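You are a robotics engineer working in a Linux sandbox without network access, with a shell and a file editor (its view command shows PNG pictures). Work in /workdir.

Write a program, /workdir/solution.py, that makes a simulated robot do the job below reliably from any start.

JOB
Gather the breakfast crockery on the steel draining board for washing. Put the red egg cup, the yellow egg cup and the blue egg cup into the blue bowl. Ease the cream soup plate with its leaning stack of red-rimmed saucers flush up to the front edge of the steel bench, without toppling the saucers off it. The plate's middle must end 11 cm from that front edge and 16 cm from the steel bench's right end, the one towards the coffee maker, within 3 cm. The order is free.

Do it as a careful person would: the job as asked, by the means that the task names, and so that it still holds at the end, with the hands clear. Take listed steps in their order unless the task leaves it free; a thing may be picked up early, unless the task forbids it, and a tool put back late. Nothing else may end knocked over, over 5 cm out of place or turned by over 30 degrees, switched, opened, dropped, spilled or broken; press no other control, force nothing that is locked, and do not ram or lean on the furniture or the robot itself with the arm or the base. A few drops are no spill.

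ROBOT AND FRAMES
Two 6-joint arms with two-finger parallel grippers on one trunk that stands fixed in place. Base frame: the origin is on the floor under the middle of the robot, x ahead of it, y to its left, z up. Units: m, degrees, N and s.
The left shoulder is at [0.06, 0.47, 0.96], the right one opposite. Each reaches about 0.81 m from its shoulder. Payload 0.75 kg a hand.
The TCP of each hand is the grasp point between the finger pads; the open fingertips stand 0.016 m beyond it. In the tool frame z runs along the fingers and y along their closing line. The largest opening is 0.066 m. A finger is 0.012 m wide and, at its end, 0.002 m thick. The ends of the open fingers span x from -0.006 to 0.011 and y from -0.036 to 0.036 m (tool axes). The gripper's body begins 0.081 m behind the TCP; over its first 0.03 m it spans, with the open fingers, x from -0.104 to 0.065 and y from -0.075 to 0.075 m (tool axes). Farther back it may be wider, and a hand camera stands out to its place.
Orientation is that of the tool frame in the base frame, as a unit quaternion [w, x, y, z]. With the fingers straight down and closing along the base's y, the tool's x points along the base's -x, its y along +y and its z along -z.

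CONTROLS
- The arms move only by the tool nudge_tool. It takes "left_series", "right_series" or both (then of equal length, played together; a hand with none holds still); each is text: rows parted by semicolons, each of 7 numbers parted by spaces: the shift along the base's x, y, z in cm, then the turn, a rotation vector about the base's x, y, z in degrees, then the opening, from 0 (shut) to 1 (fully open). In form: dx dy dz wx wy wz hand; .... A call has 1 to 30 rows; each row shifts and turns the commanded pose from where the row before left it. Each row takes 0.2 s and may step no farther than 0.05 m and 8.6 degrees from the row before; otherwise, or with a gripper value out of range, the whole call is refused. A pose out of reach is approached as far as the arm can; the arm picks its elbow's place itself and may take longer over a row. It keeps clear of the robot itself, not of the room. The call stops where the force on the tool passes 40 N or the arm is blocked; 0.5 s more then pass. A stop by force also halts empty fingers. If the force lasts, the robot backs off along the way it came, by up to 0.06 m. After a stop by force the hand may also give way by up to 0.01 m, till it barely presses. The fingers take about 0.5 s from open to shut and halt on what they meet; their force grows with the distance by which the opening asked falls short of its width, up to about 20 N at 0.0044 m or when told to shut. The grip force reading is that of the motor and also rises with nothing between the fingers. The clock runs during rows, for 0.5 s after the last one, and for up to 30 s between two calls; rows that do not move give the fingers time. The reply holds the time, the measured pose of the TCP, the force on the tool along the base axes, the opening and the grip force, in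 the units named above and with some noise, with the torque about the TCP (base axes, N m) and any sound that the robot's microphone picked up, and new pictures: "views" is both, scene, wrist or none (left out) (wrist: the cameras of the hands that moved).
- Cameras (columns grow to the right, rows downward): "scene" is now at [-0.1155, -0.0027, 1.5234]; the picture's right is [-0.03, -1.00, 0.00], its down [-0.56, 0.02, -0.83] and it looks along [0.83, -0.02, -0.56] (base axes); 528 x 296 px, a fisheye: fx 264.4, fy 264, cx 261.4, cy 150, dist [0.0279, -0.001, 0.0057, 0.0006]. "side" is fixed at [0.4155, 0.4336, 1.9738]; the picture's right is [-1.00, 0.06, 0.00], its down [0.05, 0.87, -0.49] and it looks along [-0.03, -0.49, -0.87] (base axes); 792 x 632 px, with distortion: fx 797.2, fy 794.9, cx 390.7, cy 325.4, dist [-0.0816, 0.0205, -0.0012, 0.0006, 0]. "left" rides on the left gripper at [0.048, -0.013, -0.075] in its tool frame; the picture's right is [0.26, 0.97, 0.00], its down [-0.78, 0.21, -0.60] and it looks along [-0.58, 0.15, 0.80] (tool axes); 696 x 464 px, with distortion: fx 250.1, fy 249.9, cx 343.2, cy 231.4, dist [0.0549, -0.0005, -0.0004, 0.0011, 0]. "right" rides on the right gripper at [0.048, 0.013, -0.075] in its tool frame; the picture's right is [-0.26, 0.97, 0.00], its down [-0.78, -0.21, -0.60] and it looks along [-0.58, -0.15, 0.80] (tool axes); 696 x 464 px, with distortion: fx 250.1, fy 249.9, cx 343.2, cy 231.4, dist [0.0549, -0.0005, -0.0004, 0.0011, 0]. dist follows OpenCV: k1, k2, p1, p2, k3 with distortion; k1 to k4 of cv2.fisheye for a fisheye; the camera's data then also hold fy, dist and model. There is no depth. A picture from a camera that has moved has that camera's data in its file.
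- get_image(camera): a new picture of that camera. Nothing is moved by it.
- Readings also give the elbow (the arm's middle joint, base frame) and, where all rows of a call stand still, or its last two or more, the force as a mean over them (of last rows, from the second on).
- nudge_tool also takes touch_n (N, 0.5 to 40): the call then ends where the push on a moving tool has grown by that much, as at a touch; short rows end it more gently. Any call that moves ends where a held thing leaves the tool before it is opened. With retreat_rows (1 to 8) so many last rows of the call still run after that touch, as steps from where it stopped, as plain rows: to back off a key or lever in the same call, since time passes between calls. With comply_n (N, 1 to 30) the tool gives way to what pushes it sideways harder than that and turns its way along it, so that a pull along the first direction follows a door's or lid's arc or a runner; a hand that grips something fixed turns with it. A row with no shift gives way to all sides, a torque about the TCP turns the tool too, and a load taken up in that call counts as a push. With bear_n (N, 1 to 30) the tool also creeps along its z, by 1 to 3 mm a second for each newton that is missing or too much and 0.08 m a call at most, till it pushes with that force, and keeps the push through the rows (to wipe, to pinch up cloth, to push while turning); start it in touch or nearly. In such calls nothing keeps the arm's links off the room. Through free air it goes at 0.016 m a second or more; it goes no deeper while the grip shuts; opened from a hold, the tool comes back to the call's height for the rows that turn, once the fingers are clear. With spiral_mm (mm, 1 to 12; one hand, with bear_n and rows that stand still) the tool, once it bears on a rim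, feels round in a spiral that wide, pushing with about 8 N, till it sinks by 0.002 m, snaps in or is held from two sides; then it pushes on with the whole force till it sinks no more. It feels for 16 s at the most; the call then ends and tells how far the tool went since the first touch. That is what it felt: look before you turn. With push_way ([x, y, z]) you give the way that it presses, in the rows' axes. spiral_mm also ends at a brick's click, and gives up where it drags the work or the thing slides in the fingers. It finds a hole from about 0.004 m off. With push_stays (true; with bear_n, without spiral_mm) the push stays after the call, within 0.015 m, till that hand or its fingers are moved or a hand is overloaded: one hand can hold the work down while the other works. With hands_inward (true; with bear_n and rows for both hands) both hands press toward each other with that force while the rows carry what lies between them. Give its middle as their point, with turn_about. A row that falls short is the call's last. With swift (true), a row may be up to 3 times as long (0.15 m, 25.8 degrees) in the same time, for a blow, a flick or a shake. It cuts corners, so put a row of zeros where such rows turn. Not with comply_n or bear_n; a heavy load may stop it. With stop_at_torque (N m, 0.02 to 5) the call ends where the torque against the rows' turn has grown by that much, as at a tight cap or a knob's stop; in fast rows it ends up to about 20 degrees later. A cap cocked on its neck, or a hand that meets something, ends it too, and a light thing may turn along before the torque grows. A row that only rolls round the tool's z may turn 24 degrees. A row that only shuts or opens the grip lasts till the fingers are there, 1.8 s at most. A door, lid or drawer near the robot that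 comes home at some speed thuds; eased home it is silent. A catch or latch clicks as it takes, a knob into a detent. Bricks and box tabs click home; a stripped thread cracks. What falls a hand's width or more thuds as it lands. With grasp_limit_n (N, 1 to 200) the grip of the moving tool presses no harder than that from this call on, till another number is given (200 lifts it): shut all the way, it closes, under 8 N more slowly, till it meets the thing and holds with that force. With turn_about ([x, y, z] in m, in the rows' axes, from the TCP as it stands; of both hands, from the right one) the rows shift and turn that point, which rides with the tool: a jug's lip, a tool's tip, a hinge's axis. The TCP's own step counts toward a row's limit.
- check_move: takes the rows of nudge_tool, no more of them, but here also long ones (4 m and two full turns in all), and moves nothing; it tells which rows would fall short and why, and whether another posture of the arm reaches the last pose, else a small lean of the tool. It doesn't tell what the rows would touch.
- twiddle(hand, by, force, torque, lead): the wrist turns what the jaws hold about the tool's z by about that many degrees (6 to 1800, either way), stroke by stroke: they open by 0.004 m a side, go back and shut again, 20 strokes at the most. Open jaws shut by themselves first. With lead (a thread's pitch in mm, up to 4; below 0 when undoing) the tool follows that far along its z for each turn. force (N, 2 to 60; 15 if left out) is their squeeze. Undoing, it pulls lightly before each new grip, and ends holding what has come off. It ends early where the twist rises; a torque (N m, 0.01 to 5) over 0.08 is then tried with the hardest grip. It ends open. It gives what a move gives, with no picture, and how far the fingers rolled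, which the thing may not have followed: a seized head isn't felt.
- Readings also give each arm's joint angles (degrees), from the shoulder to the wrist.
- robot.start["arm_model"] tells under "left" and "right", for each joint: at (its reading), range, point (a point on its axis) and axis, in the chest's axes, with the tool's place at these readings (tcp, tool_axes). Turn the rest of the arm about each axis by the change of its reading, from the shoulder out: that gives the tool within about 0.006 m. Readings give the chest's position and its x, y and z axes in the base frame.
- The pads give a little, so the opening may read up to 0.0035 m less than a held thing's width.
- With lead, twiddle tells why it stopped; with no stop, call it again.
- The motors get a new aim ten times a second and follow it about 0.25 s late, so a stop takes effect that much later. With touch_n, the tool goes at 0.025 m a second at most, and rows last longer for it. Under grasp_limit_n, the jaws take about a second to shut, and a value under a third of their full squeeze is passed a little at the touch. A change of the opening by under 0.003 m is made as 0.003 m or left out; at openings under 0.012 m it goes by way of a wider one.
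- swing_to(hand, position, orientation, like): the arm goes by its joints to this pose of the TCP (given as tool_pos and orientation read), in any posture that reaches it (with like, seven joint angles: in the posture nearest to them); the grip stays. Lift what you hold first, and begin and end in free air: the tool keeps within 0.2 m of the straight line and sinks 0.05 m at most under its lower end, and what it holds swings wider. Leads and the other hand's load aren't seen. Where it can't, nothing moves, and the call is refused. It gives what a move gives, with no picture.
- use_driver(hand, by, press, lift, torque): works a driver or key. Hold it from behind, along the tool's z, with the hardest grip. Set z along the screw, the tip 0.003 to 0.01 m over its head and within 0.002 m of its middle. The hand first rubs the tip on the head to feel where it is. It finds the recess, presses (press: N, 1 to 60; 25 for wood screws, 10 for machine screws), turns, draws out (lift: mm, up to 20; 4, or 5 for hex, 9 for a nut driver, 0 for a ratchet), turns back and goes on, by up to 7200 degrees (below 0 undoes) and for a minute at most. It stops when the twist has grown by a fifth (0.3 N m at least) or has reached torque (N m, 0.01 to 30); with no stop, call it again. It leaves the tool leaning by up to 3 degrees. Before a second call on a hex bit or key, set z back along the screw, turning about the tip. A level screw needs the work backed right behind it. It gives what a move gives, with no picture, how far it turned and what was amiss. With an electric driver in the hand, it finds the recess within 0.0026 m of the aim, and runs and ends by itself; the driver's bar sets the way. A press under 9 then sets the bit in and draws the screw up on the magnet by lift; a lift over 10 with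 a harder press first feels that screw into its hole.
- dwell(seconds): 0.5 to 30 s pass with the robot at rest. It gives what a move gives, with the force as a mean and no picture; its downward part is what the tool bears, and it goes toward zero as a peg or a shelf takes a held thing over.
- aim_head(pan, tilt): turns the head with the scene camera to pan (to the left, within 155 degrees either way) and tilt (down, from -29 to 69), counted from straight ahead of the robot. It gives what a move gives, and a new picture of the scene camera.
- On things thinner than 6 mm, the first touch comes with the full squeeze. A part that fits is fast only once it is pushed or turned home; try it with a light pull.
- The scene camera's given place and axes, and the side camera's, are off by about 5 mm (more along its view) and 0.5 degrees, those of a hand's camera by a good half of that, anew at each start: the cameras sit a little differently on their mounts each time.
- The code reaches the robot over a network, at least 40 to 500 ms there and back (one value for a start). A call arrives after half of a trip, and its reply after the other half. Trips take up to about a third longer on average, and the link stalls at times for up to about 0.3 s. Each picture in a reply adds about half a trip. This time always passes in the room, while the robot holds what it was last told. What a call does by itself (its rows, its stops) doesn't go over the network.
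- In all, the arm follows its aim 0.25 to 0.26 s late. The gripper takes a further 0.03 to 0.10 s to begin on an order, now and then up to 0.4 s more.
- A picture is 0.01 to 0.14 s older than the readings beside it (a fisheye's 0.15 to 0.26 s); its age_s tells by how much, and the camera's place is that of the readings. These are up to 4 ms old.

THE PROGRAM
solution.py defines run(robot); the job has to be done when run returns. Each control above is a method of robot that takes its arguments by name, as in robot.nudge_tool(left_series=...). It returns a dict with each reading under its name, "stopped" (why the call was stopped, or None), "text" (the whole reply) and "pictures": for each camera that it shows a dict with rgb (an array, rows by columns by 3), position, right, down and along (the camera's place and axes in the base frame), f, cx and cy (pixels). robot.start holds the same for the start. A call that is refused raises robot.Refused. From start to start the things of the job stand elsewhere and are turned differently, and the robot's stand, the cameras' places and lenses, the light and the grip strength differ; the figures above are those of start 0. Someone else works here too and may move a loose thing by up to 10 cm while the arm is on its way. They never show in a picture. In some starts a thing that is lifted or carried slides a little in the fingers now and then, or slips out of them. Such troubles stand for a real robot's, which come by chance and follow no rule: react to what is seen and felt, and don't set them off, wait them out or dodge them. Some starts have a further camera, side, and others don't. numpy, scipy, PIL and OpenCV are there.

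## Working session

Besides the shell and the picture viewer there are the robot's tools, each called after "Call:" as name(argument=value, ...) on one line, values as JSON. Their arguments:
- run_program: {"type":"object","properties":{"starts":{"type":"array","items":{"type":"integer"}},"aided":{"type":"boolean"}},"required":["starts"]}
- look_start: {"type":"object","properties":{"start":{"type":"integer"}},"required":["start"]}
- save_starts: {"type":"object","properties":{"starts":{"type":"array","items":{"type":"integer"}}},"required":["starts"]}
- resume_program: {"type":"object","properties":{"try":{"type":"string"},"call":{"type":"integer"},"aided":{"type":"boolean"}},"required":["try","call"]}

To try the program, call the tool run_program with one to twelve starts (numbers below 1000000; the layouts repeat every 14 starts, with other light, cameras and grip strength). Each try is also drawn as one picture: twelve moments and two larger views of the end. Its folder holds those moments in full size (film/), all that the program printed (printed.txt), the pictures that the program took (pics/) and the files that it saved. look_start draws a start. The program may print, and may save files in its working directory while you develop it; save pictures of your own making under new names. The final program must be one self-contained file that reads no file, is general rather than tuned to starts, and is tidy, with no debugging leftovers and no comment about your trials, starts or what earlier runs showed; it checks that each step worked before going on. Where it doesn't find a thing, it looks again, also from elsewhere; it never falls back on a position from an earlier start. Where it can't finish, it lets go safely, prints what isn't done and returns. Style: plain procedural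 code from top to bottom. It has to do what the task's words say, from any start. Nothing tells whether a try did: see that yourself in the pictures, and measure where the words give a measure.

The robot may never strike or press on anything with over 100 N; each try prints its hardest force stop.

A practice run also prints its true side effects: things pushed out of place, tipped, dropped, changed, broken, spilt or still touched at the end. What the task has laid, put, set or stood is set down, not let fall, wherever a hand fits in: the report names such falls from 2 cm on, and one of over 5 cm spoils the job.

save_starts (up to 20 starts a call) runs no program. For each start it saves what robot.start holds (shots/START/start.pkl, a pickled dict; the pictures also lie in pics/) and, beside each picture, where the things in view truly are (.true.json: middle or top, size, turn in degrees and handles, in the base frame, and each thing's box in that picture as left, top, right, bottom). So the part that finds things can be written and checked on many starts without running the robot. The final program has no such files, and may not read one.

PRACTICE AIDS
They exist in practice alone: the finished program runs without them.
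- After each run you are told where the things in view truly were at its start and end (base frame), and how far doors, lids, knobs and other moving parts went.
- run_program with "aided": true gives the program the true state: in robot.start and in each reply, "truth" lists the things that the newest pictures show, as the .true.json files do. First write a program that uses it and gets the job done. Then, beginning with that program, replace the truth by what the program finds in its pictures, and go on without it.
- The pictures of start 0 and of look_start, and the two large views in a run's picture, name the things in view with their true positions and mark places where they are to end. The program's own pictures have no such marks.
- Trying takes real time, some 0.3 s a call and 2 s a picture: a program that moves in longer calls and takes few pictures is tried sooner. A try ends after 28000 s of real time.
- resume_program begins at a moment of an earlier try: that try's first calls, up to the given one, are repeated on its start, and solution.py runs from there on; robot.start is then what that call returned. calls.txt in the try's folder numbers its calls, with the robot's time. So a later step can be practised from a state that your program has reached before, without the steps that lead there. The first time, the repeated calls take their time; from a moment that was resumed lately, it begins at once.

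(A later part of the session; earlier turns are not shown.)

```bash
cd /workdir/dev; cat p_head.py p_move.py
```

```text
import cv2
import numpy as np
from types import SimpleNamespace
from scipy.spatial.transform import Rotation

BENCH_Z = 0.90
UP, STILL, NOTHING = np.array([0.0, 0.0, 1.0]), np.zeros(3), np.zeros((0, 3))
FULL_OPENING = 0.066
HAND_LENGTH = 0.20
WRIST_REACH = 0.600
JOINTS = [0, 1, 3, 4, 5, 6]
PARKING = {"left": np.array([0.22, 0.42, 1.15]), "right": np.array([0.17, -0.33, 1.15])}
HEAD_AIMS = [(-5, 45), (-15, 52), (8, 40)]
CARRY_Z = 1.025
APPROACH = [0.10, 0.05, 0.0]
GRIP_DEPTH = 0.016
PICKING_REACH = 0.675
BOWL_WALL = ([0.0, 0.033, 0.046, 0.057, 0.063, 0.066], [0.057, 0.057, 0.043, 0.029, 0.015, 0.0])
COFFEE_MAKER = (0.20, -0.22, 0.17)
# One half of the open hand as spheres in tool axes (centre, radius): a finger, the camera and the body.
HALF_HAND = np.vstack([np.linspace([0.000, 0.034, 0.012, 0.005], [0.008, 0.046, -0.052, 0.019], 9),
                       [0.053, 0.014, -0.082, 0.020], [0.015, 0.060, -0.095, 0.020]])
PLATE_GOAL, PLATE_TOLERANCE = (0.11, 0.16), 0.015
DISAGREEMENT = np.array([0.015, 0.03, 0.0])
PINCH_RADIUS, PINCH_TILT, PINCH_OPENING = 0.100, 55, 0.044
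SEARCH_PLACES = [(0.10, 0.33), (0.10, 0.12), (0.26, 0.30), (0.24, 0.16)]
ROUNDS, SEARCHES = 16, 4


class Setback(Exception):
    """A step did not work; the robot recovers, looks anew and tries again."""


# ---------------------------------------------------------------- arm motion

def turn(vector):
    return Rotation.from_rotvec(vector).as_matrix()


def turn_between(start, end):
    return Rotation.from_matrix(end @ start.T).as_rotvec()


def heading(degrees):
    return np.array([np.cos(np.radians(degrees)), np.sin(np.radians(degrees)), 0.0])


def yaw_of(vector):
    return np.degrees(np.arctan2(vector[1], vector[0]))


def flat(vectors):
    return np.linalg.norm(vectors[..., :2], axis=-1)


def at_height(point, z):
    return np.array([point[0], point[1], z])


def attitude(yaw, tilt):
    """Tool axes with a level closing line, the fingers tilted from plumb towards yaw."""
    z = heading(yaw) * np.sin(np.radians(tilt)) - UP * np.cos(np.radians(tilt))
    y = heading(yaw + 90)
    return np.column_stack([np.cross(y, z), y, z])


def read_arm(start, hand):
    model, chest = start["arm_model"][hand], np.array(start["chest position"])
    points = np.array(model["point"]) + chest
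    return SimpleNamespace(
        at=np.array(model["at"]), points=points, axes=np.array(model["axis"]), shoulder=points[1],
        tcp=np.array(model["tcp"]) + chest,
        tool=Rotation.from_matrix(np.array(model["tool_axes"]).T).as_matrix(),
        slack=np.zeros(7), opening=FULL_OPENING, load=None,
        backdrops=[start["pictures"][hand]["rgb"]], camera_offset=np.zeros(3), skew=np.zeros(3))


def forward(arm, angles):
    """Tool position, tool axes and Jacobian at these joint angles."""
    rotation, shift, axes, points = np.eye(3), np.zeros(3), [], []
    for j in JOINTS:
        axis = arm.axes[j] / np.linalg.norm(arm.axes[j])
        axes.append(rotation @ axis)
        points.append(rotation @ arm.points[j] + shift)
        step = turn(axis * np.radians(angles[j] - arm.at[j]))
        shift = shift + rotation @ (arm.points[j] - step @ arm.points[j])
        rotation = rotation @ step
    tcp = rotation @ arm.tcp + shift
    jacobian = np.hstack([np.cross(axes, tcp - np.array(points)), axes]).T
    return tcp, rotation @ arm.tool, jacobian


def inverse(arm, position, tool, angles):
    angles = angles.copy()
    for _ in range(30):
        tcp, axes, jacobian = forward(arm, angles)
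        miss = np.concatenate([position - tcp, turn_between(axes, tool)])
        if np.abs(miss).max() < 2e-5:
            break
        step = np.linalg.solve(jacobian.T @ jacobian + 1e-6 * np.eye(6), jacobian.T @ miss)
        angles[JOINTS] += np.degrees(step / max(1.0, np.abs(step).max() / 0.15))
        angles[3] = max(angles[3], 8.0)
    return angles


def overreach(arm, position, tool):
    """How far the wrist would lie beyond its reach; negative within it."""
    return np.linalg.norm(position - HAND_LENGTH * tool[:, 2] - arm.shoulder, axis=-1) - WRIST_REACH


def bearing(arm, position):
    return yaw_of(position - arm.shoulder)


def tool_pose(job, hand):
    w, x, y, z = job.now[hand + "_orientation"]
    return np.array(job.now[hand + "_tool_pos"]), Rotation.from_quat([x, y, z, w]).as_matrix()


def slack_limit(arm, position):
    """Degrees by which each joint trails its command through friction."""
    radius = np.linalg.norm((position - arm.shoulder)[:2])
    return np.array([0.12, 2.2 * radius, 0.0, 0.45, 0.15, 0.2, 0.15])


def send_rows(job, hand, rows):
    """Play rows of a shift (m) and a turn (degrees), minding that a held cup stays in the fingers."""
    arm = job.arms[hand]
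    rows = [[*100 * shift, *spin, arm.opening / FULL_OPENING] for shift, spin in rows]
    text = ";".join(" ".join("%.4f" % value for value in row) for row in rows)
    job.now = job.robot.nudge_tool(**{hand + "_series": text}, views="none")
    if arm.load and job.now[hand + "_grip_width"] < 0.025:
        colour, arm.load = arm.load.colour, None
        raise Setback("the %s egg cup slipped out of the fingers" % colour)


def stride(job, hand, position, tool, step):
    """One call along the straight line to a pose, each joint led by its slack. True at the line's end."""
    arm = job.arms[hand]
    here, held = tool_pose(job, hand)
    angles = np.array(job.now[hand + "_joint angles"])
    origin = forward(arm, angles)[0]
    swing = turn_between(held, tool)
    count = int(max(1, np.ceil(np.linalg.norm(position - here) / step), np.ceil(np.linalg.norm(swing) / 0.08)))
    aim = angles + arm.slack
    last, rows = forward(arm, aim), []
    for k in range(1, count + 1):
        point, axes = origin + (position - here) * k / count, turn(swing * k / count) @ held
        outward = point - HAND_LENGTH * axes[:, 2] - arm.shoulder
        point = point - outward / np.linalg.norm(outward) * max(0.0, overreach(arm, point, axes) - 0.003)
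        ahead = inverse(arm, point, axes, angles)
        limit = slack_limit(arm, point)
        slack = np.clip(aim - angles + 6 * (ahead - angles), -limit, limit)
        pose = forward(arm, ahead + slack)
        shift, spin = pose[0] - last[0], np.degrees(turn_between(last[1], pose[1]))
        parts = int(max(np.linalg.norm(shift) // 0.045, np.linalg.norm(spin) // 8)) + 1
        if len(rows) + parts > 30:
            break
        rows += [(shift / parts, spin / parts)] * parts
        angles, aim, last, reached = ahead, ahead + slack, pose, k == count
    send_rows(job, hand, rows)
    limit = slack_limit(arm, tool_pose(job, hand)[0])
    arm.slack = np.clip(aim - job.now[hand + "_joint angles"], -limit, limit)
    if job.now["stopped"]:
        arm.slack = np.zeros(7)
    return reached and not job.now["stopped"]


def move(job, hand, position, tool=None, step=0.025, trims=2):
    """Go straight to a pose, going on after a stop and trimming up to so many times where the hand ends far off."""
    tool, stops = tool_pose(job, hand)[1] if tool is None else tool, 0
    while stops < 3:
        if stride(job, hand, position, tool, step):
            miss = tool_pose(job, hand)[0] - position
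            if trims == 0 or (flat(miss) < 0.01 and -0.013 < miss[2] < 0.02):
                return
            trims -= 1
        stops += bool(job.now["stopped"])
    raise Setback("the %s arm is held up" % hand)


def lower(job, hand, position, tool):
    """Come down on a pose, the last centimetre in short steps that end where something bears the hand up."""
    move(job, hand, at_height(position, min(tool_pose(job, hand)[0][2], position[2] + 0.01)), tool, 0.008, trims=0)
    height, lag = tool_pose(job, hand)[0][2], 0.0
    while height > position[2] + 0.0015 and lag < 0.006:
        drop = min(0.005, height - position[2])
        send_rows(job, hand, [(-drop / 2 * UP, STILL)] * 2)
        lag += drop - height + tool_pose(job, hand)[0][2]
        height = tool_pose(job, hand)[0][2]
    if lag > 0.003:
        send_rows(job, hand, [(lag * UP, STILL)])


def set_opening(job, hand, width):
    """Open or shut the fingers; returns the width at which they end."""
    if width != job.arms[hand].opening:
        job.arms[hand].opening = width
        send_rows(job, hand, [(STILL, STILL)] * 4)
    return job.now[hand + "_grip_width"]
```

```bash
cd /workdir/dev; cat p_see.py
```

```text
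# ---------------------------------------------------------------- vision

CUP_TOP, CUP_FOOT, CUP_HEIGHT, CUP_WALL = 0.0225, 0.0195, 0.040, 0.0034
# A ring is an edge in the pattern: its radius, its depth under the rim, and a weight, above 0 if paler inside.
BOWL = SimpleNamespace(name="bowl", radius=0.069, height=0.063, outside="blue", rings=[(0.0660, 0.0, 1.0)])
PLATE = SimpleNamespace(name="plate", radius=0.105, height=0.040, outside=None,
                        rings=[(0.105, 0.0, 1.0), (0.097, 0.003, -0.5), (0.0905, 0.0075, 0.5)])
FINGER_EDGES = np.array([[[0.0058, 0.0358, 0.016], [0.013, 0.046, -0.015]],
                         [[0.0058, 0.033, 0.016], [-0.004, 0.033, 0.016]],
                         [[-0.004, 0.033, 0.016], [-0.0161, 0.0356, -0.030]]])
FINGER_BODY = np.array([0.003, 0.038, -0.005])
FILLING_DEPTH = 0.019
HUES = {"red": 2.0, "yellow": 50.0, "blue": 222.0}
SATURATIONS = {"red": (0.25, 0.5), "yellow": (0.3, 0.55), "blue": (0.08, 0.3)}


def unit(vectors):
    return vectors / np.maximum(np.linalg.norm(vectors, axis=-1, keepdims=True), 1e-9)


def ramp(values, low, high):
    return np.clip((values - low) / (high - low), 0.0, 1.0)


def project(picture, points):
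    """Pixels of base-frame points; those behind the camera land far outside the picture."""
    local = (points - picture["position"]) @ np.array([picture["right"], picture["down"], picture["along"]]).T
    depth, k = np.maximum(local[..., 2], 1e-3), picture["dist"]
    x, y = local[..., 0] / depth, local[..., 1] / depth
    r2 = x * x + y * y + 1e-12
    if picture["model"] == "fisheye":
        angle = np.arctan(np.sqrt(r2))
        scale = angle * np.polyval([k[3], k[2], k[1], k[0], 1.0], angle ** 2) / np.sqrt(r2)
        x, y = x * scale, y * scale
    else:
        r2 = np.minimum(r2, 4.0)
        scale = np.polyval([k[4], k[1], k[0], 1.0], r2)
        x, y = (x * scale + 2 * k[2] * x * y + k[3] * (r2 + 2 * x * x),
                y * scale + 2 * k[3] * x * y + k[2] * (r2 + 2 * y * y))
    pixels = np.stack([picture["f"] * x + picture["cx"], picture["fy"] * y + picture["cy"]], axis=-1)
    return np.where(local[..., 2:] > 1e-3, np.clip(pixels, -9000, 9000), -9000)


def sample(image, pixels):
    count = pixels.size // 2
    maps = np.pad(pixels.reshape(count, 2).astype(np.float32), ((0, -count % 256), (0, 0))).reshape(-1, 256, 2)
    values = cv2.remap(image, maps, None, cv2.INTER_LINEAR, borderMode=cv2.BORDER_REPLICATE)
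    return values.reshape(maps.size // 2, -1)[:count].reshape(pixels.shape[:-1] + image.shape[2:])


def in_view(picture, pixels):
    rows, columns = picture["rgb"].shape[:2]
    return (pixels >= 2).all(axis=-1) & (pixels[..., 0] < columns - 2) & (pixels[..., 1] < rows - 2)


def smooth(picture):
    return cv2.GaussianBlur(picture["rgb"].astype(np.float32), (0, 0), 0.7)


def colour_map(picture, colour):
    """From 0 to 1, how much each pixel has the colour of that egg cup."""
    hue, saturation, value = cv2.split(cv2.cvtColor(smooth(picture), cv2.COLOR_RGB2HSV))
    off = np.abs((hue - HUES[colour] + 180) % 360 - 180)
    return ramp(off, 24, 12) * ramp(saturation, *SATURATIONS[colour]) * ramp(value * saturation, 4, 14)


def cross_axes(axis):
    first = unit(np.cross(axis, [0.37, 0.91, 0.19]))
    return first, np.cross(axis, first)


def circles(centres, axes, radius, count=48):
    """Points and tangents of one circle for each centre and axis."""
    first, second = (v[:, None] for v in cross_axes(axes))
    angle = np.linspace(0, 2 * np.pi, count, endpoint=False)[:, None]
    return (centres[:, None] + radius * (first * np.cos(angle) + second * np.sin(angle)),
            second * np.cos(angle) - first * np.sin(angle))


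def cup_outlines(eye, centres, axes):
    """Points and tangents of the outline of a cup, for each centre and axis (foot to mouth)."""
    sight = eye - centres
    above = (sight * axes).sum(axis=1, keepdims=True)
    aside = sight - above * axes
    near = unit(aside)[:, None]
    side = np.cross(axes[:, None], near)
    flare = (CUP_TOP - CUP_FOOT) / CUP_HEIGHT
    cone = (CUP_TOP + CUP_FOOT) / 2 + flare * above
    graze = np.arccos(np.clip(cone / np.linalg.norm(aside, axis=1, keepdims=True), -0.999, 0.999))
    arc, run = (np.arange(16) + 0.5) / 8 - 1, (np.arange(6) + 0.5) / 6 - 0.5
    front, back = graze * arc, np.pi + (np.pi - graze) * arc
    end = np.where(above > 0, 0.5, -0.5) * np.ones(16)
    angle = np.hstack([back, front, graze * np.ones(6), -graze * np.ones(6)])[..., None]
    level = np.hstack([end, -end, np.tile(run, (len(centres), 2))])[..., None] * CUP_HEIGHT
    outward = near * np.cos(angle) + side * np.sin(angle)
    points = centres[:, None] + level * axes[:, None] + ((CUP_TOP + CUP_FOOT) / 2 + flare * level) * outward
    tangents = side * np.cos(angle) - near * np.sin(angle)
    tangents[:, 32:] = axes[:, None] + flare * outward[:, 32:]
    return points, tangents


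def across_edge(picture, centres, points, tangents, gap):
    """Pixels just inside and just outside an outline, and which of them are in the picture."""
    pixels = project(picture, points)
    normal = unit(project(picture, points + 5e-4 * tangents) - pixels)[..., ::-1] * [1, -1]
    inward = project(picture, points + 0.05 * (centres - points)) - pixels
    normal *= np.sign((normal * inward).sum(axis=-1, keepdims=True))
    return pixels + gap * normal, pixels - gap * normal, in_view(picture, pixels)


def best_fit(score, seeds, spread, gaps):
    """Climb from the best seeds to the parameters that score highest, judging ever finer edges."""
    random = np.random.default_rng(0)
    crowd, spread = np.asarray(seeds, float), np.asarray(spread, float)
    for gap in gaps:
        marks = np.concatenate([score(part, gap) for part in np.array_split(crowd, len(crowd) // 3000 + 1)])
        order = np.argsort(-marks)[:12]
        leaders = crowd[order]
        crowd = np.vstack([leaders, np.repeat(leaders, 40, axis=0)
                           + spread * random.normal(size=(40 * len(leaders), len(spread)))])
        spread = spread * 0.72
    return leaders[0], marks[order[0]]


def grid(*ranges):
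    return np.stack(np.meshgrid(*ranges, indexing="ij"), axis=-1).reshape(-1, len(ranges))


def span(middle, half, step):
    return middle + np.arange(-round(half / step), round(half / step) + 1) * step


def tipped(poses):
    """Axes that are tipped from upright by the vectors in columns 3 and 4."""
    return Rotation.from_rotvec(np.column_stack([-poses[:, 4], poses[:, 3], np.zeros(len(poses))])).apply(UP)


def axis_of(pose):
    return tipped(pose[None])[0]


def tip_of(axis):
    return np.arccos(np.clip(axis[2], -1, 1)) * unit(axis[:2])


def contrast(inner, outer):
    return np.linalg.norm(inner - outer, axis=-1) / (np.linalg.norm(inner + outer, axis=-1) / 2 + 25)


def brighter(first, second):
    return np.maximum(np.tanh(2.5 * np.log((first[..., :3].sum(axis=-1) + 40) / (second[..., :3].sum(axis=-1) + 40))), 0)


def cup_scorer(picture, colour):
    """Scores cup poses (centre, tip) by edges along the outline and the mouth with the colour inside."""
    tint = colour_map(picture, colour)
    image = np.dstack([smooth(picture), tint])

    def score(poses, gap):
        centres, axes = poses[:, :3], tipped(poses)
        points, tangents = cup_outlines(picture["position"], centres, axes)
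        inner, outer, shown = across_edge(picture, centres[:, None], points, tangents, gap)
        inner, outer = sample(image, inner), sample(image, outer)
        edge = np.tanh(2.5 * contrast(inner[..., :3], outer[..., :3]))
        edge *= np.maximum(1 - outer[..., 3], brighter(inner, outer))
        leak = (shown * outer[..., 3] * ramp(edge, 0.3, 0.1)).mean(axis=1)
        inside = sample(tint, project(picture, points + 0.15 * (centres[:, None] - points)))
        outline = (shown * edge * (inside + inner[..., 3]) / 2).mean(axis=1)
        mouths = centres + axes * CUP_HEIGHT / 2
        inner, outer, shown = across_edge(picture, mouths[:, None], *circles(mouths, axes, CUP_TOP - CUP_WALL, 24), gap)
        inner, outer = sample(image, inner), sample(image, outer)
        facing = ((picture["position"] - mouths) * axes).sum(axis=1) > 0
        mouth = facing * (shown * outer[..., 3] * brighter(outer, inner)).mean(axis=1)
        filled = sample(tint, project(picture, (points + centres[:, None]) / 2)).mean(axis=1)
        return (outline + 0.5 * mouth) * (0.3 + 0.7 * filled) * (1 - leak)

    return score


def dish_scorer(picture, dish, rings):
    """Scores poses (rim's centre, tip) of a dish by the edges along its rings."""
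    image = np.log(smooth(picture)[..., 0] + 12)
    tint = colour_map(picture, dish.outside) if dish.outside else np.zeros_like(image)

    def score(poses, gap):
        axes, total = tipped(poses), 0.0
        for radius, depth, weight in rings:
            centres = poses[:, :3] - depth * axes
            inner, outer, shown = across_edge(picture, centres[:, None], *circles(centres, axes, radius), gap)
            edge = np.tanh(1.5 * (sample(image, inner) - sample(image, outer)))
            if dish.outside:
                edge *= (1 - sample(tint, inner)) * (0.3 + 0.7 * sample(tint, outer))
            total = total + weight * (shown * edge).sum(axis=1) / np.maximum(shown.sum(axis=1), 30)
        return total

    return score


def top_view(picture, origin, yaw, ahead, left):
    """Log brightness of the bench's plane on a grid along and across the heading yaw."""
    points = origin + ahead[:, None, None] * heading(yaw) + left[None, :, None] * heading(yaw + 90)
    pixels = project(picture, points)
    return np.where(in_view(picture, pixels), np.log(sample(smooth(picture), pixels).mean(axis=-1) + 8), np.nan)


def find_corner(picture):
    """The bench's front right corner and the yaw of its depth direction, or None."""
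    origin, ahead, front = BENCH_Z * UP, np.arange(0.10, 0.60, 0.001), (0.0, None, None)
    for yaw in span(0, 10, 0.5):
        view = top_view(picture, origin, yaw, ahead, np.arange(-0.15, 0.35, 0.005))
        rise = np.quantile(np.nan_to_num(view[:-10] - view[10:]), 0.3, axis=1)
        strong = np.flatnonzero(rise > 0.13)
        if len(strong):
            first = max(strong[-1] - 12, 0)
            peak = first + np.argmax(rise[first:strong[-1] + 1])
            front = max(front, (ahead[peak] + 0.05 * rise[peak], ahead[peak], yaw))
    if front[1] is None:
        return None
    _, depth, yaw = front
    left = np.arange(-0.65, 0.10, 0.001)
    view = top_view(picture, origin, yaw, depth + np.arange(0.08, 0.36, 0.005), left)
    profile = np.median(np.nan_to_num(view, nan=np.nanmedian(view)), axis=0)
    places = np.arange(60, len(left) - 30)
    board, gap, steel = (np.array([profile[k + a:k + b].mean() for k in places])
                         for a, b in ((-55, -40), (-24, -8), (0, 25)))
    marks = np.minimum(board - gap, 3 * (steel - gap)) + 0.3 * (board - steel)
    if marks.max() < 0.4:
        return None
    around = places[np.argmax(marks)] + np.arange(-10, 11)
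    end = left[around[np.argmax(profile[around + 4] - profile[around - 4])]]
    return origin + (depth - 0.005) * heading(yaw) + (end + 0.007) * heading(yaw + 90), yaw


def upright(centres):
    return np.column_stack([centres, np.zeros((len(centres), 2))])


def far_bowl_scorer(picture):
    """Scores places of the bowl's rim by the pale inside under its far half and the blue wall under its near half."""
    light, tint = smooth(picture), colour_map(picture, "blue")

    def score(poses, gap):
        rims, axes = poses[:, :3], tipped(poses)
        points, tangents = circles(rims, axes, BOWL.radius - 0.003)
        outward = unit(points - rims[:, None])
        near = (outward * unit((picture["position"] - rims) * [1, 1, 0])[:, None]).sum(axis=-1) > 0.1
        inner, outer, shown = across_edge(picture, rims[:, None], points, tangents, gap)
        pale = (1 - sample(tint, inner)) * shown
        edge = pale * np.where(near, sample(tint, outer), brighter(sample(light, inner), sample(light, outer)))
        wall = near * sample(tint, project(picture, points - 0.003 * outward - 0.022 * UP))
        return edge.mean(axis=1) * (0.1 + 0.9 * wall.sum(axis=1) / near.sum(axis=1))

    return score


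def dish_from_afar(picture, dish, places):
    """The centre of a dish's rim in the scene picture and its score, searched over these places."""
    score = far_bowl_scorer(picture) if dish is BOWL else dish_scorer(picture, dish, dish.rings[:1])
    pose, mark = best_fit(score, upright(places + dish.height * UP), [0.003, 0.003, 0, 0, 0], [1.8, 1.5, 1.3, 1.3, 1.3])
    return pose[:3], mark


def cup_from_afar(picture, colour, places):
    """The centre of a cup in the scene picture and its score, searched over these places."""
    pose, mark = best_fit(cup_scorer(picture, colour), upright(places + CUP_HEIGHT / 2 * UP),
                          [0.003, 0.003, 0, 0, 0], [1.8, 1.5, 1.3, 1.3])
    return pose[:3], mark


def dish_from_close(picture, dish, guess, reach):
    """The pose of a dish's rim in a hand's picture and its score, within reach of the guess."""
    step = max(0.003, reach / 24)
    seeds = upright(grid(span(guess[0], reach, step), span(guess[1], reach, step), span(guess[2], 0.012, 0.004)))
    return best_fit(dish_scorer(picture, dish, dish.rings), seeds, [0.002, 0.002, 0.002, 0.03, 0.03],
                    [1300 * step, 4, 3, 3, 2, 2, 2, 2])


def cup_from_close(picture, colour, centres, tips):
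    """The pose of a cup in a hand's picture and its score, searched over these centres and tips."""
    pixels = project(picture, centres)
    centres = centres[in_view(picture, pixels) & (sample(colour_map(picture, colour), pixels) > 0.3)]
    if not len(centres):
        return np.zeros(5), 0.0
    seeds = np.vstack([upright(centres) + [0, 0, 0, *tip] for tip in tips])
    seeds = np.random.default_rng(0).permutation(seeds)[:9000]
    score = cup_scorer(picture, colour)
    pose, _ = best_fit(score, seeds, [0.003, 0.003, 0.003, 0.06, 0.06], [5, 4, 3, 3, 2, 2])
    return best_fit(score, [pose], [0.001, 0.001, 0.001, 0.04, 0.04], [2, 2, 1.5, 1.5, 1.5, 1.5])


def camera_offset(picture, position, tool):
    """By how much a hand's camera sits off its given place (tool axes), from the outline of the open fingers."""
    image = smooth(picture)
    share = np.linspace(0.08, 0.92, 12)[:, None]
    edges = [(start * side, end * side) for side in (np.ones(3), np.array([1, -1, 1])) for start, end in FINGER_EDGES]
    points = np.vstack([start + share * (end - start) for start, end in edges]) @ tool.T + position
    tangents = unit(np.repeat([end - start for start, end in edges], len(share), axis=0)) @ tool.T
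    bodies = np.repeat([FINGER_BODY, FINGER_BODY * [1, -1, 1]], len(points) // 2, axis=0) @ tool.T + position

    def score(offsets, gap):
        shifts = (offsets @ tool.T)[:, None]
        inner, outer, _ = across_edge(picture, bodies - shifts, points - shifts, tangents, gap)
        inner, outer = sample(image, inner), sample(image, outer)
        return (np.tanh(2.5 * contrast(inner, outer)) + brighter(outer, inner)).mean(axis=1) / 2

    return best_fit(score, grid(*[span(0, 0.014, 0.002)] * 3), [0.001] * 3, [4, 3, 2, 2, 1.5, 1.5, 1.5])[0]


def patches_in_bowl(picture, colour, rim):
    """What that cup covers, seen through the bowl's mouth, as points from the rim's centre at a cup's height."""
    offsets = grid(span(0, 0.06, 0.003), span(0, 0.06, 0.003), [-FILLING_DEPTH])
    sight = picture["position"] - rim - offsets
    crossing = offsets + sight * FILLING_DEPTH / sight[:, 2:]
    offsets = offsets[np.linalg.norm(crossing, axis=1) < BOWL.radius - 0.009]
    patch = offsets[sample(colour_map(picture, colour), project(picture, rim + offsets)) > 0.8]
    if len(patch) < 30:
        return NOTHING
    patch = patch[flat(patch - np.median(patch, axis=0)) < 0.036]
    return np.vstack([patch, (patch + patch.mean(axis=0)) / 2]) if len(patch) else NOTHING
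```

```bash
cd /workdir/dev; head -c 29000 p_job.py
```

```text
# ---------------------------------------------------------------- finding things

def on_bench(job, depth, left):
    """Places given by their distances from the bench's front edge and right end."""
    return job.corner + np.multiply.outer(depth, heading(job.yaw)) + np.multiply.outer(left, heading(job.yaw + 90))


def take_picture(job, camera):
    return job.robot.get_image(camera=camera)["pictures"][camera]


def look(job, hand):
    """A picture of a hand's camera with its place corrected; the first ones with open fingers calibrate it."""
    arm, picture = job.arms[hand], take_picture(job, hand)
    position, tool = tool_pose(job, hand)
    if len(arm.backdrops) < 6 and job.now[hand + "_grip_width"] > 0.065 and position[2] > BENCH_Z + 0.07:
        arm.backdrops.append(picture["rgb"])
        arm.camera_offset = camera_offset(dict(picture, rgb=np.max(arm.backdrops, axis=0)), position, tool)
    skew = turn(tool @ arm.skew)
    return dict(picture, position=position + skew @ (picture["position"] + tool @ arm.camera_offset - position),
                **{name: skew @ picture[name] for name in ("right", "down", "along")})


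def true_up(job, hand, axis):
    """Take the little that a standing thing seems to lean as an error of the hand's read orientation."""
    if flat(axis) < 0.14 and axis[2] > 0:
        job.arms[hand].skew = job.arms[hand].skew + 0.6 * np.cross(axis, UP) @ tool_pose(job, hand)[1]


def missing_cups(job):
    return [colour for colour in HUES if colour not in job.cups and colour not in job.gathered]


def read_scene(job, picture):
    """Note where the bench's corner, the plate, the bowl and the cups are. False if a dish or the bench is not seen."""
    found = find_corner(picture)
    if found is None:
        return False
    job.corner, job.yaw = found
    places = on_bench(job, *grid(np.arange(0.015, 0.44, 0.006), np.arange(0.015, 0.50, 0.006)).T)
    for dish in (PLATE, BOWL):
        rim, mark = dish_from_afar(picture, dish, places)
        if mark < 0.25:
            return False
        job.rims[dish.name] = rim
        places = places[flat(places - rim) > dish.radius + 0.008]
    job.cups = {}
    for colour in HUES:
        vacant = np.any([flat(places - place) < 0.03 for place in job.vacant[colour]] + [flat(places) < 0], axis=0)
        centre, mark = cup_from_afar(picture, colour, places[~vacant])
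        if mark > (0.55 if colour in job.gathered else 0.3):
            job.cups[colour] = centre
            job.gathered.discard(colour)
    return True


def survey(job):
    """With both arms out of the way, look the bench over, from several aims of the head if need be."""
    for hand in PARKING:
        park(job, hand)
    seen = False
    for pan, tilt in HEAD_AIMS:
        job.now = job.robot.aim_head(pan=pan, tilt=tilt)
        seen = read_scene(job, take_picture(job, "scene")) or seen
        if seen and not missing_cups(job):
            break
    if not seen:
        raise Setback("the bench with the plate and the bowl is not to be seen")


def fit_dish(job, picture, dish):
    """The pose of a dish's rim and its score, looked for where it was and, failing that, farther around."""
    guess = at_height(job.rims[dish.name], BENCH_Z + dish.height)
    fit = dish_from_close(picture, dish, guess, 0.036)
    return fit if fit[1] > 0.45 else max(fit, dish_from_close(picture, dish, guess, 0.13), key=lambda fit: fit[1])


def sight_dish(job, picture, dish):
    """Update the place of a dish from a hand's picture; returns how far off it was, and its axis."""
    pose, mark = fit_dish(job, picture, dish)
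    if mark < 0.2:
        raise Setback("the %s is not where it was" % dish.name)
    off, job.rims[dish.name] = flat(pose[:3] - job.rims[dish.name]), pose[:3]
    return off, axis_of(pose)


def find_cup(job, picture, colour, guess, reach):
    """Update the place of a cup, standing or lying, within reach of the guess. Returns its axis, or None."""
    centres = grid(span(guess[0], reach, 0.004), span(guess[1], reach, 0.004), BENCH_Z + np.arange(0.004, 0.06, 0.004))
    on_plate = flat(centres - job.rims["plate"]) < PLATE.radius - 0.01
    centres = centres[np.where(on_plate, centres[:, 2] > BENCH_Z + 0.026, centres[:, 2] < BENCH_Z + 0.038)]
    centres = centres[flat(centres - job.rims["bowl"]) > BOWL.radius - 0.01]
    pose, mark = cup_from_close(picture, colour, centres, [(0.0, 0.0)])
    if mark < 0.7:
        lying = cup_from_close(picture, colour, centres, [tip_of(heading(yaw)) for yaw in range(0, 360, 30)])
        pose, mark = lying if lying[1] > mark + 0.05 else (pose, mark)
    if mark < 0.4 or flat(pose[:3] - job.rims["bowl"]) < BOWL.radius - 0.02:
        return None
    job.cups[colour] = pose[:3]
    return axis_of(pose)


def follow_cup(picture, colour, centre, axis):
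    """The pose of a cup that is expected to have about this centre and axis, and its score."""
    return cup_from_close(picture, colour, centre + grid(*[span(0, 0.016, 0.004)] * 3),
                          tip_of(axis) + grid(*[span(0, 0.3, 0.3)] * 2))


def sight_cup(job, picture, colour, axis):
    """Update the place of a cup that was just seen with this axis. Returns its axis, or None."""
    pose, mark = follow_cup(picture, colour, job.cups[colour], axis)
    if mark < 0.45:
        return find_cup(job, picture, colour, job.cups[colour], 0.128)
    job.cups[colour] = pose[:3]
    return axis_of(pose)


def sight_load(job, hand, picture):
    """Update how the held cup sits in the fingers."""
    load = job.arms[hand].load
    position, tool = tool_pose(job, hand)
    pose, mark = follow_cup(picture, load.colour, position + tool @ load.centre, tool @ load.axis)
    if mark > 0.35:
        load.centre, load.axis = (pose[:3] - position) @ tool, axis_of(pose) @ tool


# ---------------------------------------------------------------- planning

def nearest_hand(job, point):
    return min(job.arms, key=lambda hand: flat(point - job.arms[hand].shoulder))


def easy_tilt(arm, point, ahead=0.0, spare=0.035):
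    """The least tilt with which the fingers point at that point from so far off, with some reach to spare."""
    for tilt in range(15, 45, 5):
        tool = attitude(bearing(arm, point), tilt)
        if overreach(arm, point - ahead * tool[:, 2], tool) < -spare:
            return tilt
    return 45


def obstacles(job, without=None):
    """What stands on and beside the board, as upright cylinders: centre of the top and radius."""
    standing = [(job.rims[dish.name], dish.radius) for dish in (PLATE, BOWL)]
    standing += [(centre + CUP_HEIGHT / 2 * UP, CUP_TOP) for colour, centre in job.cups.items() if colour != without]
    return standing + [(on_bench(job, *COFFEE_MAKER[:2]) + UP, COFFEE_MAKER[2])]


def hand_spheres(tool):
    """Centres (from the TCP, base axes) and radii of the spheres that make up the open hand."""
    spheres = np.vstack([HALF_HAND, HALF_HAND * [1, -1, 1, 1]])
    return spheres[:, :3] @ tool.T, spheres[:, 3]


def load_outline(load, tool):
    """Points round the foot and the mouth of the held cup (from the TCP, base axes)."""
    centre, axis = (tool @ load.centre)[None], (tool @ load.axis)[None]
    return np.vstack([circles(centre + along * CUP_HEIGHT * axis, axis, radius, 20)[0][0]
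                      for along, radius in ((-0.5, CUP_FOOT), (0.5, CUP_TOP))])


def clearance(standing, position, tool):
    """The least gap between the open hand and the obstacles."""
    centres, radii = hand_spheres(tool)
    return min((np.maximum(flat(position + centres - top) - radius, position[2] + centres[:, 2] - top[2]) - radii).min()
               for top, radius in standing)


def grip_point(centre, axis):
    """Where the TCP takes a cup: just under the top of a standing one, near the axis of a lying one."""
    return centre + UP * (GRIP_DEPTH if abs(axis[2]) > 0.7 else 0.006)


def grasp_attitude(job, hand, colour, axis, wanted_tilt):
    """Yaw and tilt for gripping that cup: in reach, clear of other things and near the wanted tilt."""
    arm, standing, options = job.arms[hand], obstacles(job, colour), []
    grip = grip_point(job.cups[colour], axis)
    straight = bearing(arm, grip)
    yaws = span(straight, 60, 10) if abs(axis[2]) > 0.7 else yaw_of(axis) + np.arange(0, 360, 90)
    for yaw in yaws:
        aside = abs((yaw - straight + 180) % 360 - 180)
        for tilt in range(0, 50, 5):
            tool = attitude(yaw, tilt)
            stretch = overreach(arm, grip, tool)
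            if stretch < -0.008 and aside < 100:
                lengthwise = abs(axis @ tool[:, 1]) > 0.7
                cost = (abs(tilt - wanted_tilt) / 10 + aside / 30 + 3 * lengthwise + 60 * max(0.0, stretch + 0.035)
                        + 500 * max(0.0, 0.012 - clearance(standing, grip, tool)))
                options.append((cost, yaw, tilt))
    if not options:
        raise Setback("the %s egg cup is out of reach" % colour)
    return min(options)[1:]


def free_place(job):
    """A place on the board with room around it that both arms reach well."""
    places = on_bench(job, *grid(np.arange(0.07, 0.20, 0.01), np.arange(0.08, 0.37, 0.01)).T)
    room = np.min([flat(places - top) - radius for top, radius in obstacles(job)], axis=0)
    reach = np.max([flat(places - arm.shoulder) for arm in job.arms.values()], axis=0)
    return places[np.argmax(4 * np.minimum(room, 0.08) - reach)]


def heights_over_bowl(offsets, centres, radii):
    """For each offset from the rim's centre, the least height at which a body of spheres is clear of the bowl."""
    rings, distances = np.arange(0.0, BOWL.radius + 0.001, 0.001), np.arange(0.0, 0.1, 0.001)
    wall, heights = -np.interp(rings, *BOWL_WALL), []
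    for centre, radius in zip(centres, radii):
        bulge = radius ** 2 - (distances[:, None] - rings) ** 2
        profile = np.where(bulge > 0, wall + np.sqrt(np.abs(bulge)), -BOWL.height).max(axis=1)
        heights.append(np.interp(flat(offsets + centre), distances, profile) - centre[2])
    return np.max(heights, axis=0)


def spot_in_bowl(job, hand, yaw, tilt):
    """Cost and TCP position of the best spot to let go at: deep in the bowl, beside the cups in it or leaving room."""
    arm, rim, tool = job.arms[hand], job.rims["bowl"], attitude(yaw, tilt)
    spots = grid(span(0, 0.044, 0.002), span(0, 0.044, 0.002), [0.0])
    spots = spots[flat(spots) < 0.043]
    if len(job.filling):
        crowding = 3 * np.maximum(CUP_TOP + 0.0025 - flat(spots[:, None] - job.filling).min(axis=1), 0)
    else:
        crowding = 2 * flat(spots - 0.017 * heading(bearing(arm, rim) + 15))
    centre, outline = tool @ arm.load.centre, load_outline(arm.load, tool)
    offsets = (spots - centre) * [1, 1, 0]
    offsets[:, 2] = np.maximum(heights_over_bowl(offsets, outline, [0.0012] * len(outline)),
                               heights_over_bowl(offsets, *hand_spheres(tool)))
    stretch = overreach(arm, rim + offsets, tool)
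    cost = (offsets[:, 2] + centre[2] + crowding + 0.0003 * abs(tilt - arm.load.tilt) + 0.0001 * abs(yaw - bearing(arm, rim))
            + 0.3 * np.maximum(stretch + 0.035, 0) + 5 * np.maximum(stretch + 0.005, 0))
    return cost.min(), rim + offsets[np.argmin(cost)]


def plate_way(job):
    """The shift that takes the plate to its goal."""
    return at_height(on_bench(job, *PLATE_GOAL) - job.rims["plate"], 0.0)


# ---------------------------------------------------------------- handling the cups

def rise(job, hand):
    """Straight up to carrying height, drawing back only as far as the arm's reach demands."""
    arm, (position, tool) = job.arms[hand], tool_pose(job, hand)
    if position[2] < CARRY_Z - 0.015:
        position[2] = CARRY_Z
        move(job, hand, position - max(0.0, overreach(arm, position, tool)) * heading(bearing(arm, position)), step=0.015)


def travel(job, hand, position, tool):
    rise(job, hand)
    move(job, hand, position, tool)


def park(job, hand):
    if np.linalg.norm(tool_pose(job, hand)[0] - PARKING[hand]) > 0.03:
        travel(job, hand, PARKING[hand], attitude(bearing(job.arms[hand], PARKING[hand]), 0))


def inspect_bowl(job):
    """Look straight down into the bowl, the hand rolled to bring its camera over it, and note what it holds."""
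    rim = job.rims["bowl"]
    hand = nearest_hand(job, rim)
    arm = job.arms[hand]
    tool = attitude(bearing(arm, rim), easy_tilt(arm, rim, 0.115, 0.02))
    lookout = rim - tool @ [0.012, 0.0, 0.115]
    set_opening(job, hand, FULL_OPENING)
    travel(job, hand, lookout, tool)
    move(job, hand, lookout, tool @ turn(np.radians(-155) * UP), trims=0)
    picture = look(job, hand)
    move(job, hand, lookout, tool, trims=0)
    sight_dish(job, picture, BOWL)
    patches = {colour: patches_in_bowl(picture, colour, job.rims["bowl"]) for colour in HUES if colour not in job.cups}
    job.gathered |= {colour for colour, patch in patches.items() if len(patch)}
    job.filling = np.vstack([NOTHING] + [patches[colour] for colour in job.gathered])


def search_cups(job):
    """Look for the cups that the head does not see with the hands' cameras: in the bowl, then over the board."""
    inspect_bowl(job)
    for depth, left in SEARCH_PLACES:
        place = on_bench(job, depth, left)
        hand = nearest_hand(job, place)
        if missing_cups(job):
            park(job, "left" if hand == "right" else "right")
            tool = attitude(bearing(job.arms[hand], place), easy_tilt(job.arms[hand], place, 0.2))
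            set_opening(job, hand, FULL_OPENING)
            travel(job, hand, place - tool @ [0.0, 0.0, 0.22], tool)
            picture = look(job, hand)
            for colour in missing_cups(job):
                find_cup(job, picture, colour, place, 0.2)
    for hand in PARKING:
        park(job, hand)


def pick_cup(job, hand, colour, wanted_tilt):
    """Close in on a cup in stages, looking at each, then grip it."""
    set_opening(job, hand, FULL_OPENING)
    stage, axis = 0, UP
    for _ in range(12):
        centre, planned = job.cups[colour], axis
        if stage < 2:
            yaw, tilt = grasp_attitude(job, hand, colour, axis, wanted_tilt)
        slant = max(0.5, 0.9 * np.tan(np.radians(tilt)))
        target, tool = grip_point(centre, axis) + APPROACH[stage] * (UP - slant * heading(yaw)), attitude(yaw, tilt)
        if stage == 0:
            travel(job, hand, target, tool)
            axis = find_cup(job, look(job, hand), colour, centre, 0.128)
        else:
            move(job, hand, target, tool, step=0.012) if stage == 1 else lower(job, hand, target, tool)
            axis = sight_cup(job, look(job, hand), colour, axis)
        if axis is None:
            job.vacant[colour].append(centre)
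            raise Setback("the %s egg cup is not where it was" % colour)
        position, tool = tool_pose(job, hand)
        miss = position - grip_point(job.cups[colour], axis)
        if stage < 2:
            true_up(job, hand, axis)
        elif abs(miss @ heading(yaw)) < 0.004 and abs(miss @ tool[:, 1]) < 0.006 and -0.009 < miss[2] < 0.004:
            break
        moved = flat(job.cups[colour] - centre) > (0.04 if stage == 0 else 0.015) or abs(planned @ axis) < 0.8
        stage = 0 if moved else 1 if stage == 2 and miss[2] < -0.009 else min(stage + 1, 2)
    else:
        raise Setback("the fingers do not come to lie around the %s egg cup" % colour)
    if not 0.033 < set_opening(job, hand, 0.0) < 0.05:
        set_opening(job, hand, FULL_OPENING)
        raise Setback("the fingers missed the %s egg cup" % colour)
    job.arms[hand].load = SimpleNamespace(colour=colour, tilt=tilt, axis=axis @ tool,
                                          centre=(job.cups.pop(colour) - position) @ tool * [1, 0, 1])


def let_go(job, hand):
    job.arms[hand].load = None
    set_opening(job, hand, FULL_OPENING)
    rise(job, hand)


def set_on_bench(job, hand):
    """Set the held cup on a free place of the board, the fingers tilted as they picked it up."""
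    arm, place = job.arms[hand], free_place(job)
    yaw = bearing(arm, place)
    tool = attitude(yaw, arm.load.tilt)
    travel(job, hand, at_height(place, CARRY_Z - 0.01) - 0.02 * heading(yaw), tool)
    sight_load(job, hand, look(job, hand))
    lower(job, hand, at_height(place, BENCH_Z - 0.002 - load_outline(arm.load, tool)[:, 2].min()), tool)
    let_go(job, hand)


def set_in_bowl(job, hand):
    """Carry the held cup over the bowl, lower it beside the others, let go and see that it is in."""
    arm, colour = job.arms[hand], job.arms[hand].load.colour
    for _ in range(4):
        rim = job.rims["bowl"]
        yaw, tilt = bearing(arm, rim), easy_tilt(arm, rim)
        travel(job, hand, at_height(rim, CARRY_Z + 0.01) - 0.001 * (tilt + 10) * heading(yaw), attitude(yaw, tilt))
        if not sight_bowl_and_load(job, hand):
            continue
        yaw, tilt = min(grid(span(yaw, 30, 15), np.arange(15, 50, 5)), key=lambda pose: spot_in_bowl(job, hand, *pose)[0])
        target, tool = spot_in_bowl(job, hand, yaw, tilt)[1], attitude(yaw, tilt)
        move(job, hand, target + (CARRY_Z - target[2]) * (UP - 0.2 * heading(yaw)), tool, step=0.012)
        if not sight_bowl_and_load(job, hand):
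            continue
        target = spot_in_bowl(job, hand, yaw, tilt)[1]
        lower(job, hand, target, tool)
        pose, mark = fit_dish(job, look(job, hand), BOWL)
        if mark > 0.45 and flat(pose[:3] - job.rims["bowl"]) > 0.025:
            job.rims["bowl"] = pose[:3]
        elif tool_pose(job, hand)[0][2] > target[2] + 0.012:
            job.filling = np.vstack([job.filling, target + tool @ arm.load.centre - job.rims["bowl"]])
        else:
            break
    else:
        raise Setback("the %s egg cup does not get down into the bowl" % colour)
    let_go(job, hand)
    inspect_bowl(job)
    if colour not in job.gathered:
        raise Setback("the %s egg cup is not to be seen in the bowl" % colour)


def sight_bowl_and_load(job, hand):
    """Update the bowl and the held cup from one picture. False if the bowl has changed its place."""
    picture = look(job, hand)
    sight_load(job, hand, picture)
    off, axis = sight_dish(job, picture, BOWL)
    true_up(job, hand, axis)
    return off < 0.03


def gather_cup(job):
    """Put the next cup into the bowl, or within reach of the arm that serves the bowl."""
    server = nearest_hand(job, job.rims["bowl"])
    colour = min(job.cups, key=lambda name: flat(job.cups[name] - job.arms[server].shoulder))
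    if flat(job.cups[colour] - job.arms[server].shoulder) < PICKING_REACH:
        pick_cup(job, server, colour, min(easy_tilt(job.arms[server], job.rims["bowl"]), 35))
        set_in_bowl(job, server)
    else:
        helper = nearest_hand(job, job.cups[colour])
        pick_cup(job, helper, colour, 20)
        set_on_bench(job, helper)


# ---------------------------------------------------------------- handling the plate

def pinch_plate(job, hand):
    """Take the plate's near rim between the fingers, one above it and one below, looking twice on the way."""
    set_opening(job, hand, FULL_OPENING)
    for _ in range(4):
        way = plate_way(job)
        yaw = np.clip(yaw_of(-way), -30, 15) if way[0] < -0.03 else 0.0
        tool, ahead = attitude(yaw, PINCH_TILT) @ turn(-np.pi / 2 * UP), heading(yaw)
        for standoff in (0.10 * UP - 0.05 * ahead + 0.03 * tool[:, 0], 0.04 * (UP - ahead)):
            move(job, hand, job.rims["plate"] - PINCH_RADIUS * ahead + standoff, tool)
            off, axis = sight_dish(job, look(job, hand), PLATE)
            true_up(job, hand, axis)
        if off < 0.02:
            break
    else:
        raise Setback("the plate does not keep its place")
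    set_opening(job, hand, PINCH_OPENING)
    lower(job, hand, job.rims["plate"] - PINCH_RADIUS * ahead, tool)
    if not 0.0007 < set_opening(job, hand, 0.0) < 0.02:
        release_plate(job, hand)
        raise Setback("the fingers missed the plate's rim")


def release_plate(job, hand):
    set_opening(job, hand, PINCH_OPENING)
    position, tool = tool_pose(job, hand)
    move(job, hand, position - 0.045 * tool[:, 2], step=0.008, trims=0)


def slide_plate(job):
    """Draw the plate by its rim along the board to its goal, in short pulls that keep it level."""
    hand, seen_by_head = "right", job.rims["plate"]
    pinch_plate(job, hand)
    # Within what head and hand can disagree by, the plate has not moved and the goal is off by the same.
    way = plate_way(job) + np.clip(job.rims["plate"] - seen_by_head, -DISAGREEMENT, DISAGREEMENT)
    start, tool = tool_pose(job, hand)
    pulls = int(flat(way) // 0.035) + 1
    try:
        for share in np.arange(1, pulls + 1) / pulls:
            move(job, hand, start + share * way + 0.003 * UP, tool, step=0.004, trims=0)
            if job.now[hand + "_grip_width"] < 0.0007:
                raise Setback("the plate's rim slipped out of the fingers")
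        lower(job, hand, start + way, tool)
    finally:
        release_plate(job, hand)


# ---------------------------------------------------------------- the job

def recover(job):
    """Set down what is held, and lift the hands clear."""
    for hand, arm in job.arms.items():
        if arm.load:
            set_on_bench(job, hand)
        rise(job, hand)


def run(robot):
    job = SimpleNamespace(robot=robot, now=robot.start, arms={hand: read_arm(robot.start, hand) for hand in PARKING},
                          rims={}, cups={}, gathered=set(), filling=NOTHING, vacant={colour: [] for colour in HUES})
    searches, plate_placed = 0, False
    for _ in range(ROUNDS):
        try:
            recover(job)
            survey(job)
            plate_placed = flat(plate_way(job)) < PLATE_TOLERANCE
            if missing_cups(job) and searches < SEARCHES:
                searches += 1
                search_cups(job)
            if job.cups:
                gather_cup(job)
            elif not plate_placed:
                slide_plate(job)
            else:
                break
        except Setback as setback:
            print("Setback:", setback)
    for _ in range(3):
        try:
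            recover(job)
            for hand in PARKING:
                park(job, hand)
            break
        except Setback as setback:
            print("Setback:", setback)
    undone = ["the %s egg cup is not in the bowl" % colour for colour in HUES if colour not in job.gathered]
    undone += [] if plate_placed else ["the plate is not at the bench's front edge"]
    print("Not done: " + "; ".join(undone) if undone else "Done.")
```

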